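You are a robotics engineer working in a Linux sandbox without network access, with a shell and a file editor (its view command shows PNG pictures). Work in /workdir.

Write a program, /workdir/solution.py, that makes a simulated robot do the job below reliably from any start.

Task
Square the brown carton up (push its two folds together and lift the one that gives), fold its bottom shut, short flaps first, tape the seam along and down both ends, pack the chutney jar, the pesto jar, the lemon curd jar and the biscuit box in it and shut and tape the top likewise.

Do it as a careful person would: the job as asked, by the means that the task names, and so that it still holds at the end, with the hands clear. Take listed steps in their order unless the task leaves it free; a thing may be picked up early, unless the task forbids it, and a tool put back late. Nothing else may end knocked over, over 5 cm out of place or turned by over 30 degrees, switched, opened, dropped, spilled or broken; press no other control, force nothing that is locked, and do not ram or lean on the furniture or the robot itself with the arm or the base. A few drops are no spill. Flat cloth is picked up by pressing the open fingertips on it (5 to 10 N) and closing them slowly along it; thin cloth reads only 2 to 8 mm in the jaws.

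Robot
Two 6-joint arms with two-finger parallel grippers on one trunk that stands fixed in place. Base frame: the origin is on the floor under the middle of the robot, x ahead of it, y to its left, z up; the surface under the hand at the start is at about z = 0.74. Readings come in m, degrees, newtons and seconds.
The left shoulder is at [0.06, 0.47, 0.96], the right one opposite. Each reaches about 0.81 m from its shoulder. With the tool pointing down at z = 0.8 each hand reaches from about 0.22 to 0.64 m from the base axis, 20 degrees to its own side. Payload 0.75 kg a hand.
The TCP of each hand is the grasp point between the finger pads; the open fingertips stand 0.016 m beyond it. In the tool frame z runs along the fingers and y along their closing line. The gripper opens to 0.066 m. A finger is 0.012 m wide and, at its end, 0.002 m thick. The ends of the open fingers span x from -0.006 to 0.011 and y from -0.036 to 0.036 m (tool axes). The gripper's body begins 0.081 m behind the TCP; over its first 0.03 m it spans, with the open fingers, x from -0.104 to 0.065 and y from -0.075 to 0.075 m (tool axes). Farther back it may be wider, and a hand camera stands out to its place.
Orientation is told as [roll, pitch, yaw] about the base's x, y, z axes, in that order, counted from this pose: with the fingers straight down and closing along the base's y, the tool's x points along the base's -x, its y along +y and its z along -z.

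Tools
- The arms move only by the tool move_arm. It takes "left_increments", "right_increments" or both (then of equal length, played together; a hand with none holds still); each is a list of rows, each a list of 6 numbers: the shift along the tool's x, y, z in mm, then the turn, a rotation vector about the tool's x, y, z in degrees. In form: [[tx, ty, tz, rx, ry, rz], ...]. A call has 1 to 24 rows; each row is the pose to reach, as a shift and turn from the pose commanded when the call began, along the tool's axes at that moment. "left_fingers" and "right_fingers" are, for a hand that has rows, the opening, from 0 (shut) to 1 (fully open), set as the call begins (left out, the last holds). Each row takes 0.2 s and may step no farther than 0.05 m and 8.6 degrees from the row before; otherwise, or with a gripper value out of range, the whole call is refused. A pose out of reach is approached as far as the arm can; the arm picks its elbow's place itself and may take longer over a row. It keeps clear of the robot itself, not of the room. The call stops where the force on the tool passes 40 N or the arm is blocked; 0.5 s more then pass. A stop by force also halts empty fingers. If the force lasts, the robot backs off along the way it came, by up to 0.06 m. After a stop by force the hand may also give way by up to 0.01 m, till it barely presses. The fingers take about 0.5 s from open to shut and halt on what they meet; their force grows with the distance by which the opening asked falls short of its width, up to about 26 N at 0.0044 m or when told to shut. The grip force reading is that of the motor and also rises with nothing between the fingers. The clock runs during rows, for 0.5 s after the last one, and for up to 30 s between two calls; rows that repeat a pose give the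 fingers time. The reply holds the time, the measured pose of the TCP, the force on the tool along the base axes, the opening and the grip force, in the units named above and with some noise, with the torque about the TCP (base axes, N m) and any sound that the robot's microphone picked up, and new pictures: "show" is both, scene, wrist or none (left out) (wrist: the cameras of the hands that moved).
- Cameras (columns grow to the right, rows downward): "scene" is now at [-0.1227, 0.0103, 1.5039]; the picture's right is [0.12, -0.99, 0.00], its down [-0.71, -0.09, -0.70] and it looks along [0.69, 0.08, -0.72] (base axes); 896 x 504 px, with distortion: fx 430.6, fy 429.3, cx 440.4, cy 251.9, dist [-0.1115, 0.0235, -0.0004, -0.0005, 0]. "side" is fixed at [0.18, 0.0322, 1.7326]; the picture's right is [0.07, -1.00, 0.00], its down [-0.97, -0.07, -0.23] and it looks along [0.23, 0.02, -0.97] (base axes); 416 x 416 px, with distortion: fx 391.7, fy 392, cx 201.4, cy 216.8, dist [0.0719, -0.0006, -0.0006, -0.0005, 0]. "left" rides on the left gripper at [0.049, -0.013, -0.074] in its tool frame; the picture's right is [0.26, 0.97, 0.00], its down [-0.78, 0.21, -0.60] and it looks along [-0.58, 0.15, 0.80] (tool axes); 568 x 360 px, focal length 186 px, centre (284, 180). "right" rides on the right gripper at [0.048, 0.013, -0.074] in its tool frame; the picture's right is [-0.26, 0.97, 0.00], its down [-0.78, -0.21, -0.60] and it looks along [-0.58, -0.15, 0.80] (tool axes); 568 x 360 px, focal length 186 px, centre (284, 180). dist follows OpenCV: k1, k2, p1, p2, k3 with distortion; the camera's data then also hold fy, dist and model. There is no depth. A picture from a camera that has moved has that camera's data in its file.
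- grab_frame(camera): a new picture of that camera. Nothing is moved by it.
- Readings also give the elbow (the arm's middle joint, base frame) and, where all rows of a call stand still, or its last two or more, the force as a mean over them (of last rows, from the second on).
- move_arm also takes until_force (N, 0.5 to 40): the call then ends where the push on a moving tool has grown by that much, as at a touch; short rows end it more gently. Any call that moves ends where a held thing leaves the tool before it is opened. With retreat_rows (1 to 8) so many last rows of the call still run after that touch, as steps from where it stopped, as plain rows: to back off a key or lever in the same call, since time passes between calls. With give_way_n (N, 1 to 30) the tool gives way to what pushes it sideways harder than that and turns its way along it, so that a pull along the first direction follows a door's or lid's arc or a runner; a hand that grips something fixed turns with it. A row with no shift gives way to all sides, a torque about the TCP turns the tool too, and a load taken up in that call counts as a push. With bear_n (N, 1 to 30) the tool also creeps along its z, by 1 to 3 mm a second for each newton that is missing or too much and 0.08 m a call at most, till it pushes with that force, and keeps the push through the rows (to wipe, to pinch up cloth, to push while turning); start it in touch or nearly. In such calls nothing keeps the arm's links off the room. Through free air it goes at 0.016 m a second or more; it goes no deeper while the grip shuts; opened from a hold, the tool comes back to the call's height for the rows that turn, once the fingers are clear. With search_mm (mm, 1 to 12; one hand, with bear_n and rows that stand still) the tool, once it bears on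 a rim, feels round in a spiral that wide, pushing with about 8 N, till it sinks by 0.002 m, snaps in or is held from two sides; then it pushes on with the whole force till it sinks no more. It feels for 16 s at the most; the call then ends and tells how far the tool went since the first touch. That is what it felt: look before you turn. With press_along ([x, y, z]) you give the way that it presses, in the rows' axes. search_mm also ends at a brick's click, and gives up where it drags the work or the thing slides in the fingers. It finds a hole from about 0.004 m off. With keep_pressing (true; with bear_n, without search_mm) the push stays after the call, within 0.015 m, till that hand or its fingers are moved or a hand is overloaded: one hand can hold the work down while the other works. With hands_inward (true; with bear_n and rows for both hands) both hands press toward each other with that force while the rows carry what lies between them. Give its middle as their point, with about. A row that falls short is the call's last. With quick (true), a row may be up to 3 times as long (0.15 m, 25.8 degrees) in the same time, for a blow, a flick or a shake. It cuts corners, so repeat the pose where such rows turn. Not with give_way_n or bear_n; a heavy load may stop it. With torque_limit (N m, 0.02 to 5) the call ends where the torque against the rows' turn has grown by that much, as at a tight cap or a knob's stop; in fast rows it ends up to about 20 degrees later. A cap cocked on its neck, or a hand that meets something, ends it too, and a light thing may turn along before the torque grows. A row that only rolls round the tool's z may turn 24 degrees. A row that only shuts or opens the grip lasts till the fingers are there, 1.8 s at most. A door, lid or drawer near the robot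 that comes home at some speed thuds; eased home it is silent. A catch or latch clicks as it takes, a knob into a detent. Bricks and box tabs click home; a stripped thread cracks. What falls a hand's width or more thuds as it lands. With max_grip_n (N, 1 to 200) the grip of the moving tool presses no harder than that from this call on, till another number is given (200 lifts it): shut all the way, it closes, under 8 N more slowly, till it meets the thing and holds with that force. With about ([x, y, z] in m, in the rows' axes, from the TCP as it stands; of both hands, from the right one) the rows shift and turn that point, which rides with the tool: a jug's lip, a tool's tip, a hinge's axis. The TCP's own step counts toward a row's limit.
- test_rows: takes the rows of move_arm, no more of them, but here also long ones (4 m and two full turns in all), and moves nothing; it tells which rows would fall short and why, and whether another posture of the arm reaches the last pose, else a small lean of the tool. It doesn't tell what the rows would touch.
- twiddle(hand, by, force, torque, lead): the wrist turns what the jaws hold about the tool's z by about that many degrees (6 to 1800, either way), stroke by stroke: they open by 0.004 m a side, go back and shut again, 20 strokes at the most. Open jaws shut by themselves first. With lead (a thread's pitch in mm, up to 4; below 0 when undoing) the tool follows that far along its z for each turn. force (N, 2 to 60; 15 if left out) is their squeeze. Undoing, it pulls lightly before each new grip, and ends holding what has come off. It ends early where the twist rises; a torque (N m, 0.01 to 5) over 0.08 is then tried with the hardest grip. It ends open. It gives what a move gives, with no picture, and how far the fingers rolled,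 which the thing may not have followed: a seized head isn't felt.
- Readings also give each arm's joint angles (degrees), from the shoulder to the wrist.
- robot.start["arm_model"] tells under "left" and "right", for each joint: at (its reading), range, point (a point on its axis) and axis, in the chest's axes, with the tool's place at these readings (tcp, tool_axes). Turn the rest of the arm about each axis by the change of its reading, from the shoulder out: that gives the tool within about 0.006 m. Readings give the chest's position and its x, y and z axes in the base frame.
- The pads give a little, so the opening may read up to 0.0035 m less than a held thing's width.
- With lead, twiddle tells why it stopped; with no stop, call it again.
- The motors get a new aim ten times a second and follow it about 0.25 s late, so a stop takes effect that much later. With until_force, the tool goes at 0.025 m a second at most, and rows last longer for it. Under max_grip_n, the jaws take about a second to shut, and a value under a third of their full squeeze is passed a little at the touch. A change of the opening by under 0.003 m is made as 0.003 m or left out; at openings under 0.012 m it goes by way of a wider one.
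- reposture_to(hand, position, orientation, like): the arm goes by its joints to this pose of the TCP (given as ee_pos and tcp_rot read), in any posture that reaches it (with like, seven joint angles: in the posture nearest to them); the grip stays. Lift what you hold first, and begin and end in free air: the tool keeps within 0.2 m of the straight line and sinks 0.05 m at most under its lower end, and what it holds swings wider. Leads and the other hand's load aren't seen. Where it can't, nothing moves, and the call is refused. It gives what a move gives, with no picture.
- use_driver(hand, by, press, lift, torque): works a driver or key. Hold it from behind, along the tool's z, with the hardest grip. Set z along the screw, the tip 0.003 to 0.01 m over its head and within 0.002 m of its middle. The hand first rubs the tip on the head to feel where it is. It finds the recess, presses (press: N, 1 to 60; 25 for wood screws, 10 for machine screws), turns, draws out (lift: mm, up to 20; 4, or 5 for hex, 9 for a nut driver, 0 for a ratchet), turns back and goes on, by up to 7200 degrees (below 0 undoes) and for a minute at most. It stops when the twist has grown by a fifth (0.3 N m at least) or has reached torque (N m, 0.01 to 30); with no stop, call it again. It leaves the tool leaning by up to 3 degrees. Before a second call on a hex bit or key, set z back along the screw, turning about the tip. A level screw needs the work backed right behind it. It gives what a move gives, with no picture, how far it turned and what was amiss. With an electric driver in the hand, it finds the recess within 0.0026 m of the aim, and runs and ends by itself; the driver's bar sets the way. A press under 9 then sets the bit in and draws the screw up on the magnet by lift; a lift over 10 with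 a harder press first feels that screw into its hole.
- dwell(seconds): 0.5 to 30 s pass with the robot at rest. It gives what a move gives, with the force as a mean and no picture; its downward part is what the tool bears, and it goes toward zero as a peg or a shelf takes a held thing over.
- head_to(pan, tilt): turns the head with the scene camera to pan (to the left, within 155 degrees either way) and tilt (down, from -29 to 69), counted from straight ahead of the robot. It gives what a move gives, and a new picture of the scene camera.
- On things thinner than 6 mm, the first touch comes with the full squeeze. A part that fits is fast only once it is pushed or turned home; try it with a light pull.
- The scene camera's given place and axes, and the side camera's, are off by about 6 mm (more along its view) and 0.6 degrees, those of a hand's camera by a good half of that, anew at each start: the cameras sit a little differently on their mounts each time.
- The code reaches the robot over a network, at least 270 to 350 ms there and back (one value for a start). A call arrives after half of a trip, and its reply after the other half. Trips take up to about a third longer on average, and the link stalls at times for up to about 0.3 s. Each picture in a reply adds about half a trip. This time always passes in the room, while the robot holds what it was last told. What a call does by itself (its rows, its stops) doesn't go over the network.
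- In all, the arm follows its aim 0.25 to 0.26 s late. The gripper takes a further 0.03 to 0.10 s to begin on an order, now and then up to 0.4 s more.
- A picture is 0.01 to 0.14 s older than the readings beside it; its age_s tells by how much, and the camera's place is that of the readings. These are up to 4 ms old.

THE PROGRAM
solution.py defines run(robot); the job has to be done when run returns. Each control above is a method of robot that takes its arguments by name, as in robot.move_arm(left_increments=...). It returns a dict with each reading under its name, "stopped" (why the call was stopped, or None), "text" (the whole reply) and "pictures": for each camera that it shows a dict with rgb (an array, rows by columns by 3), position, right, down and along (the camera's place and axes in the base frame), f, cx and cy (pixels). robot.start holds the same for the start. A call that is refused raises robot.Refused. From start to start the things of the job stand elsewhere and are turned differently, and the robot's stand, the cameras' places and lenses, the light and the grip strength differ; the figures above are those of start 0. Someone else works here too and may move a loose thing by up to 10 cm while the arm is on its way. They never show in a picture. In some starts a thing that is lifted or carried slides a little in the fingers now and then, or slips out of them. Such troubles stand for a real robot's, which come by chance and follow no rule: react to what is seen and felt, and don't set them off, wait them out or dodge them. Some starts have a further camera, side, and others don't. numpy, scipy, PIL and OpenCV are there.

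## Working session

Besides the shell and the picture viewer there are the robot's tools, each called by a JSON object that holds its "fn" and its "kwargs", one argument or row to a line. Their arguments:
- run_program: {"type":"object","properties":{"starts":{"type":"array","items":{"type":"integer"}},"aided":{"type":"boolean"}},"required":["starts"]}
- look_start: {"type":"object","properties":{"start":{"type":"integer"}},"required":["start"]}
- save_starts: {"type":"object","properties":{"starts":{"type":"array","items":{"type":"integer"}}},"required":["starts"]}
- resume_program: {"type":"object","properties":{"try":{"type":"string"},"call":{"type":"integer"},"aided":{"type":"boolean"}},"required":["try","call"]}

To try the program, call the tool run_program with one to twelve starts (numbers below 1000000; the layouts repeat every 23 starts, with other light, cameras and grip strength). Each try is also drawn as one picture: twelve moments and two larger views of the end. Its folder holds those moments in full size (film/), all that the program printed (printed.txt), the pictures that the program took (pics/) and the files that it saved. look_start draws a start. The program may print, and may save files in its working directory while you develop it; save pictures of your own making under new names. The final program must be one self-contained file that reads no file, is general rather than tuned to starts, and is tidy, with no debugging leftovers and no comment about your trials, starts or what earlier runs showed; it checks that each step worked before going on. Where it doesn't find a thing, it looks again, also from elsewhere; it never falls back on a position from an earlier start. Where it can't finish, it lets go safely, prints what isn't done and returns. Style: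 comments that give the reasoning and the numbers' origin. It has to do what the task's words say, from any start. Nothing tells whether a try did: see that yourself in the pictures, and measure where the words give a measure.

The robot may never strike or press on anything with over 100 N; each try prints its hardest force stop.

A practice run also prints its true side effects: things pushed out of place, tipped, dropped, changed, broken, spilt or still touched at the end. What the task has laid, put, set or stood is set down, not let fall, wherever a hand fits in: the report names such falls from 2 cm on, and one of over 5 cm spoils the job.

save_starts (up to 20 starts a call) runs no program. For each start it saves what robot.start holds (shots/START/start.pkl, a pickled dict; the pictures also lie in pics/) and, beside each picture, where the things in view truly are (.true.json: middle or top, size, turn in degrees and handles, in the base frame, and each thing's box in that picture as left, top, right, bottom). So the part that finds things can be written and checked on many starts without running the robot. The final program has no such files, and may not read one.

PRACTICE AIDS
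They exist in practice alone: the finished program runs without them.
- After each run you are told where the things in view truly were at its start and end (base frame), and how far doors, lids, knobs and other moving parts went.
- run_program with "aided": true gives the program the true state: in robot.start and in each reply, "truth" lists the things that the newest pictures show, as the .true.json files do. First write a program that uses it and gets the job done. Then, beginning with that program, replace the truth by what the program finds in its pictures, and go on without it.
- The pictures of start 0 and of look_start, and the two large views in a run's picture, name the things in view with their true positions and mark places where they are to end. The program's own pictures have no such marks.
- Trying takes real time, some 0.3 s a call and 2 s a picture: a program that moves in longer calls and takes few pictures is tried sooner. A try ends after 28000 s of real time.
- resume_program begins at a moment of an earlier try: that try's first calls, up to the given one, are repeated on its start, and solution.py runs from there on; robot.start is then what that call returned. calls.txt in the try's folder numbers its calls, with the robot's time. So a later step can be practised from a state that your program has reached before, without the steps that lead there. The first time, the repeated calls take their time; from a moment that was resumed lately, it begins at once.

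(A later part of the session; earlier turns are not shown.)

View /workdir/v/m.png

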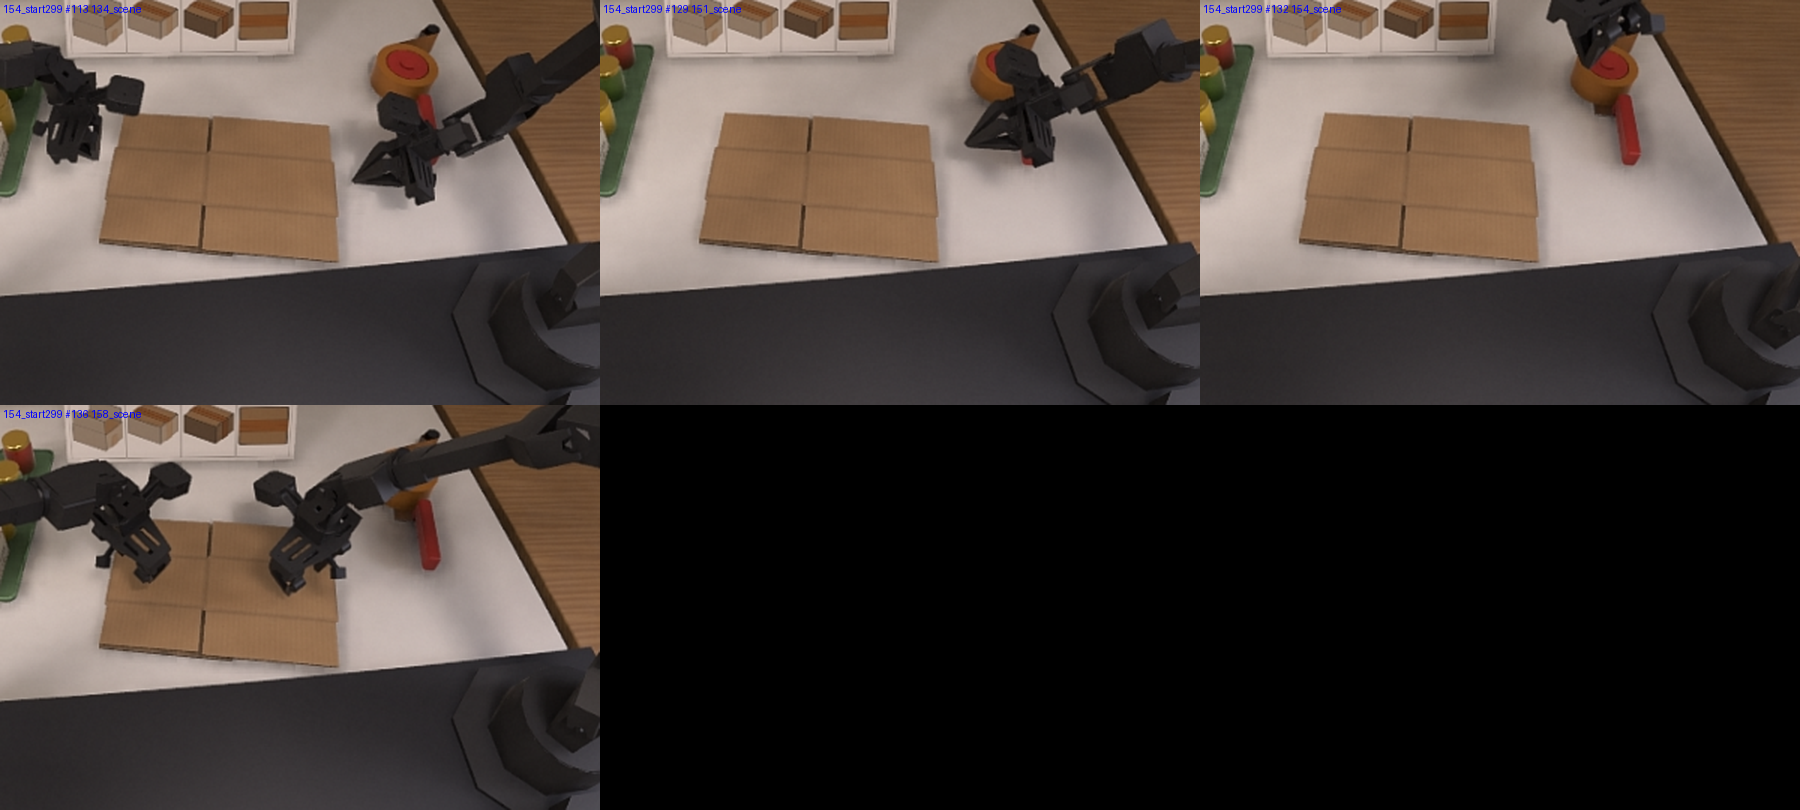

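```bash
cd /workdir && printf 'def run(robot):\n    print(robot.start["text"][:1100])\n' > solution.py
```

```text
(no output)
```

{"fn": "resume_program", "kwargs": {
  "try": "154_start299",
  "call": 125
}}

```text
start 299: the program ran to its end; ended at 232 s after 0 calls; force stops 1, the hardest at 66 N; side effects: none; picture: runs/155_start299/film.png
truly, at the start (base frame, m): brown carton middle [0.358, 0.006, 0.742], turned -72.0 degrees; chutney jar middle [0.684, 0.192, 0.778], turned 73.0 degrees; brown carton inside top [0.316, -0.008, 0.818], turned -72.0 degrees; pesto jar middle [0.605, 0.205, 0.778], turned 82.0 degrees; lemon curd jar middle [0.526, 0.217, 0.778], turned 91.0 degrees; biscuit box middle [0.447, 0.229, 0.774], turned 81.0 degrees; brown carton left wall middle [0.351, 0.03, 0.748], turned to 2.0 degrees (shut 90.0, open 0.0); brown carton left bottom flap middle [0.27, 0.004, 0.748], turned to 0.0 degrees (shut 90.0, open 0.0); brown carton front bottom flap middle [0.274, -0.021, 0.742], turned to 0.0 degrees (shut 90.0, open 0.0); brown carton left top flap middle [0.432, 0.056, 0.748], turned to 0.0 degrees (shut 90.0, open 0.0); brown carton back wall middle [0.404, -0.137, 0.751], turned to 178.0 degrees (shut 90.0, open 0.0); brown carton front top flap middle [0.443, 0.033, 0.742], turned to 0.0 degrees (shut 90.0, open 0.0); brown carton back bottom flap middle [0.319, -0.164, 0.751], turned to 0.0 degrees (shut 90.0, open 0.0); brown carton back top flap middle [0.488, -0.11, 0.751], turned to 0.0 degrees (shut 90.0, open 0.0); pantry tray middle [0.558, 0.212, 0.746], turned 81.0 degrees; yellow napkin middle [0.421, 0.549, 0.742], its own corners [[0.6, 0.373, 0.74], [0.6, 0.727, 0.74], [0.24, 0.723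, 0.74], [0.24, 0.374, 0.74]], 100% lying open
truly, at the end (base frame, m): brown carton middle [0.398, -0.063, 0.742], turned -101.0 degrees; chutney jar middle [0.684, 0.192, 0.778], turned 73.0 degrees; brown carton inside top [0.354, -0.054, 0.818], turned -101.0 degrees; pesto jar middle [0.605, 0.205, 0.778], turned 82.0 degrees; lemon curd jar middle [0.526, 0.217, 0.778], turned 91.0 degrees; biscuit box middle [0.447, 0.229, 0.774], turned 81.0 degrees; brown carton right wall middle [0.364, -0.235, 0.744], turned to 2.0 degrees (shut 90.0, open 0.0); brown carton left wall middle [0.403, -0.038, 0.748], turned to 2.0 degrees (shut 90.0, open 0.0); brown carton back wall middle [0.369, -0.21, 0.751], turned to 178.0 degrees (shut 90.0, open 0.0); brown carton right top flap middle [0.447, -0.251, 0.744], turned to 0.0 degrees (shut 90.0, open 0.0); brown carton right bottom flap middle [0.28, -0.218, 0.744], turned to 0.0 degrees (shut 90.0, open 0.0); brown carton left bottom flap middle [0.319, -0.022, 0.748], turned to 0.0 degrees (shut 90.0, open 0.0); brown carton left top flap middle [0.486, -0.055, 0.748], turned to 0.0 degrees (shut 90.0, open 0.0); brown carton back top flap middle [0.456, -0.227, 0.751], turned to 0.0 degrees (shut 90.0, open 0.0); brown carton back bottom flap middle [0.281, -0.193, 0.751], turned to 0.0 degrees (shut 90.0, open 0.0); brown carton front bottom flap middle [0.311, -0.045, 0.742], turned to 0.0 degrees (shut 90.0, open 0.0)
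truly, parts that move: brown carton left wall turns from 90 (shut) to 0 (open) degrees: 2 at the start, 2 to 2 on the way, 2 at the end; brown carton left bottom flap turns from 90 (shut) to 0 (open) degrees: 0 at the start, 0 to 0 on the way, 0 at the end; brown carton front bottom flap turns from 90 (shut) to 0 (open) degrees: 0 at the start, 0 to 0 on the way, 0 at the end; brown carton left top flap turns from 90 (shut) to 0 (open) degrees: 0 at the start, 0 to 0 on the way, 0 at the end; brown carton back wall turns from 90 (shut) to 0 (open) degrees: 178 at the start, 178 to 178 on the way, 178 at the end; brown carton front top flap turns from 90 (shut) to 0 (open) degrees: 0 at the start, 0 to 0 on the way, 0 at the end; brown carton back bottom flap turns from 90 (shut) to 0 (open) degrees: 0 at the start, 0 to 0 on the way, 0 at the end; brown carton back top flap turns from 90 (shut) to 0 (open) degrees: 0 at the start, 0 to 0 on the way, 0 at the end
time_s: 231.5
left_ee_pos: [0.4211, 0.0566, 0.7575]
left_tcp_rot: [-0.3, -14.9, -98.4]
left_wrist_force: [-0.7, 1.3, 0.7]
left_moment: [0.08, 0.07, 0.01]
left_finger_gap: 0.0
left_gripper_force: 23.0
left_joint angles: [44.5, 48.9, 0.0, 73.8, 16.0, 49.8, -63.6]
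left_elbow: [0.2492, 0.2838, 1.1118]
right_ee_pos: [0.3609, -0.3225, 0.7631]
right_tcp_rot: [2.5, -43.3, 72.5]
right_wrist_force: [-8.3, -12.2, 20.5]
right_moment: [-0.01, 0.18, 0.08]
right_finger_gap: 0.0004
right_gripper_force: 1.4
right_joint angles: [3.1, 27.6, 0.0, 137.6, 90.7, 41.0, -155.6]
right_elbow: [0.251, -0.4599, 1.198]
right joints allow a turn about the tool's z of: [330.0, -20.0]
chest position: [-0.0003, -0.0, 0.96]
chest axes: [[1.0, 0.0, 0.0005], [0.0, 1.0, 0.0], [-0.0005, 0.0, 1.0]]
head pan, tilt: [-4.9, 51.9]
stops so far: 1, the hardest at 66 N
stopped in row 1 (right hand): the force on the tool passed its limit at 66 N (the readings are from after the stop); the commanded pose is now the measured one
```

```bash
cd /workdir && cp old/solution_154.py solution.py && cmp solution.py runs/154_start300/solution.py && echo "final file restored"
```

```text
final file restored
```

```bash
cd /workdir && cmp solution.py runs/154_start300/solution.py && echo "identical to the file tried" && python3 -m py_compile solution.py && head -28 solution.py && grep -n -i -E "start [0-9]|trial|debug|truth|pickle|TODO|earlier run|[^_]open\(" solution.py; grep -n "print(" solution.py
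```

```text
identical to the file tried
"""Make up a flat carton, tape its bottom, pack three jars and a biscuit box in it, and tape its top.

The stages, in the task's order:
  1. Find carton, tray and tape gun, and calibrate the arms and cameras on the flat carton.
  2. Push the two folds together and lift the one that gives; bend the tube square and stand it bottom up.
  3. Fold the short flaps, then the long ones.  While the left hand holds them, the right one lays tape up the
     far wall, along the seam and down the near wall, and puts the gun back.
  4. Turn the carton upright, spread its top flaps and set the four things down in it.
  5. Shut and tape the top like the bottom.

The carton is found by fitting a model of its twelve boards to the edges in the pictures.  The soft arms have no
force sensor, so touch is felt, and force is set, by how far a hand trails its command.  Each step checks its
result by sight, touch, grip or sound; after a mishap the hands let go, the robot looks again and the stage goes on
from what it finds.  The sizes of things are measured in the pictures.  Units are metres, degrees and newtons.
"""
import collections
import contextlib
import functools
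import itertools
import re
import warnings

import cv2
import numpy as np
from scipy import ndimage, optimize
from scipy.spatial.transform import Rotation

warnings.filterwarnings("ignore", message="Gimbal lock|All-NaN slice")
1073:def footprint(origin, across, spare=0.0):
1139:        outline = footprint(origin, across)
1173:    farthest = max(0.64, footprint(*start)[:, 0].max()) + 0.01
1177:        outline = footprint(*frame)
1207:        if np.linalg.norm(footprint(*start) - footprint(*goal), axis=1).max() < tolerance:
2454:            print(f"While {name}: {mishap}.")
2466:            print("Not done: " + ", ".join(name for _, name in STAGES[index:]) + ".")
2468:    print("The carton is packed, shut and taped.")
```

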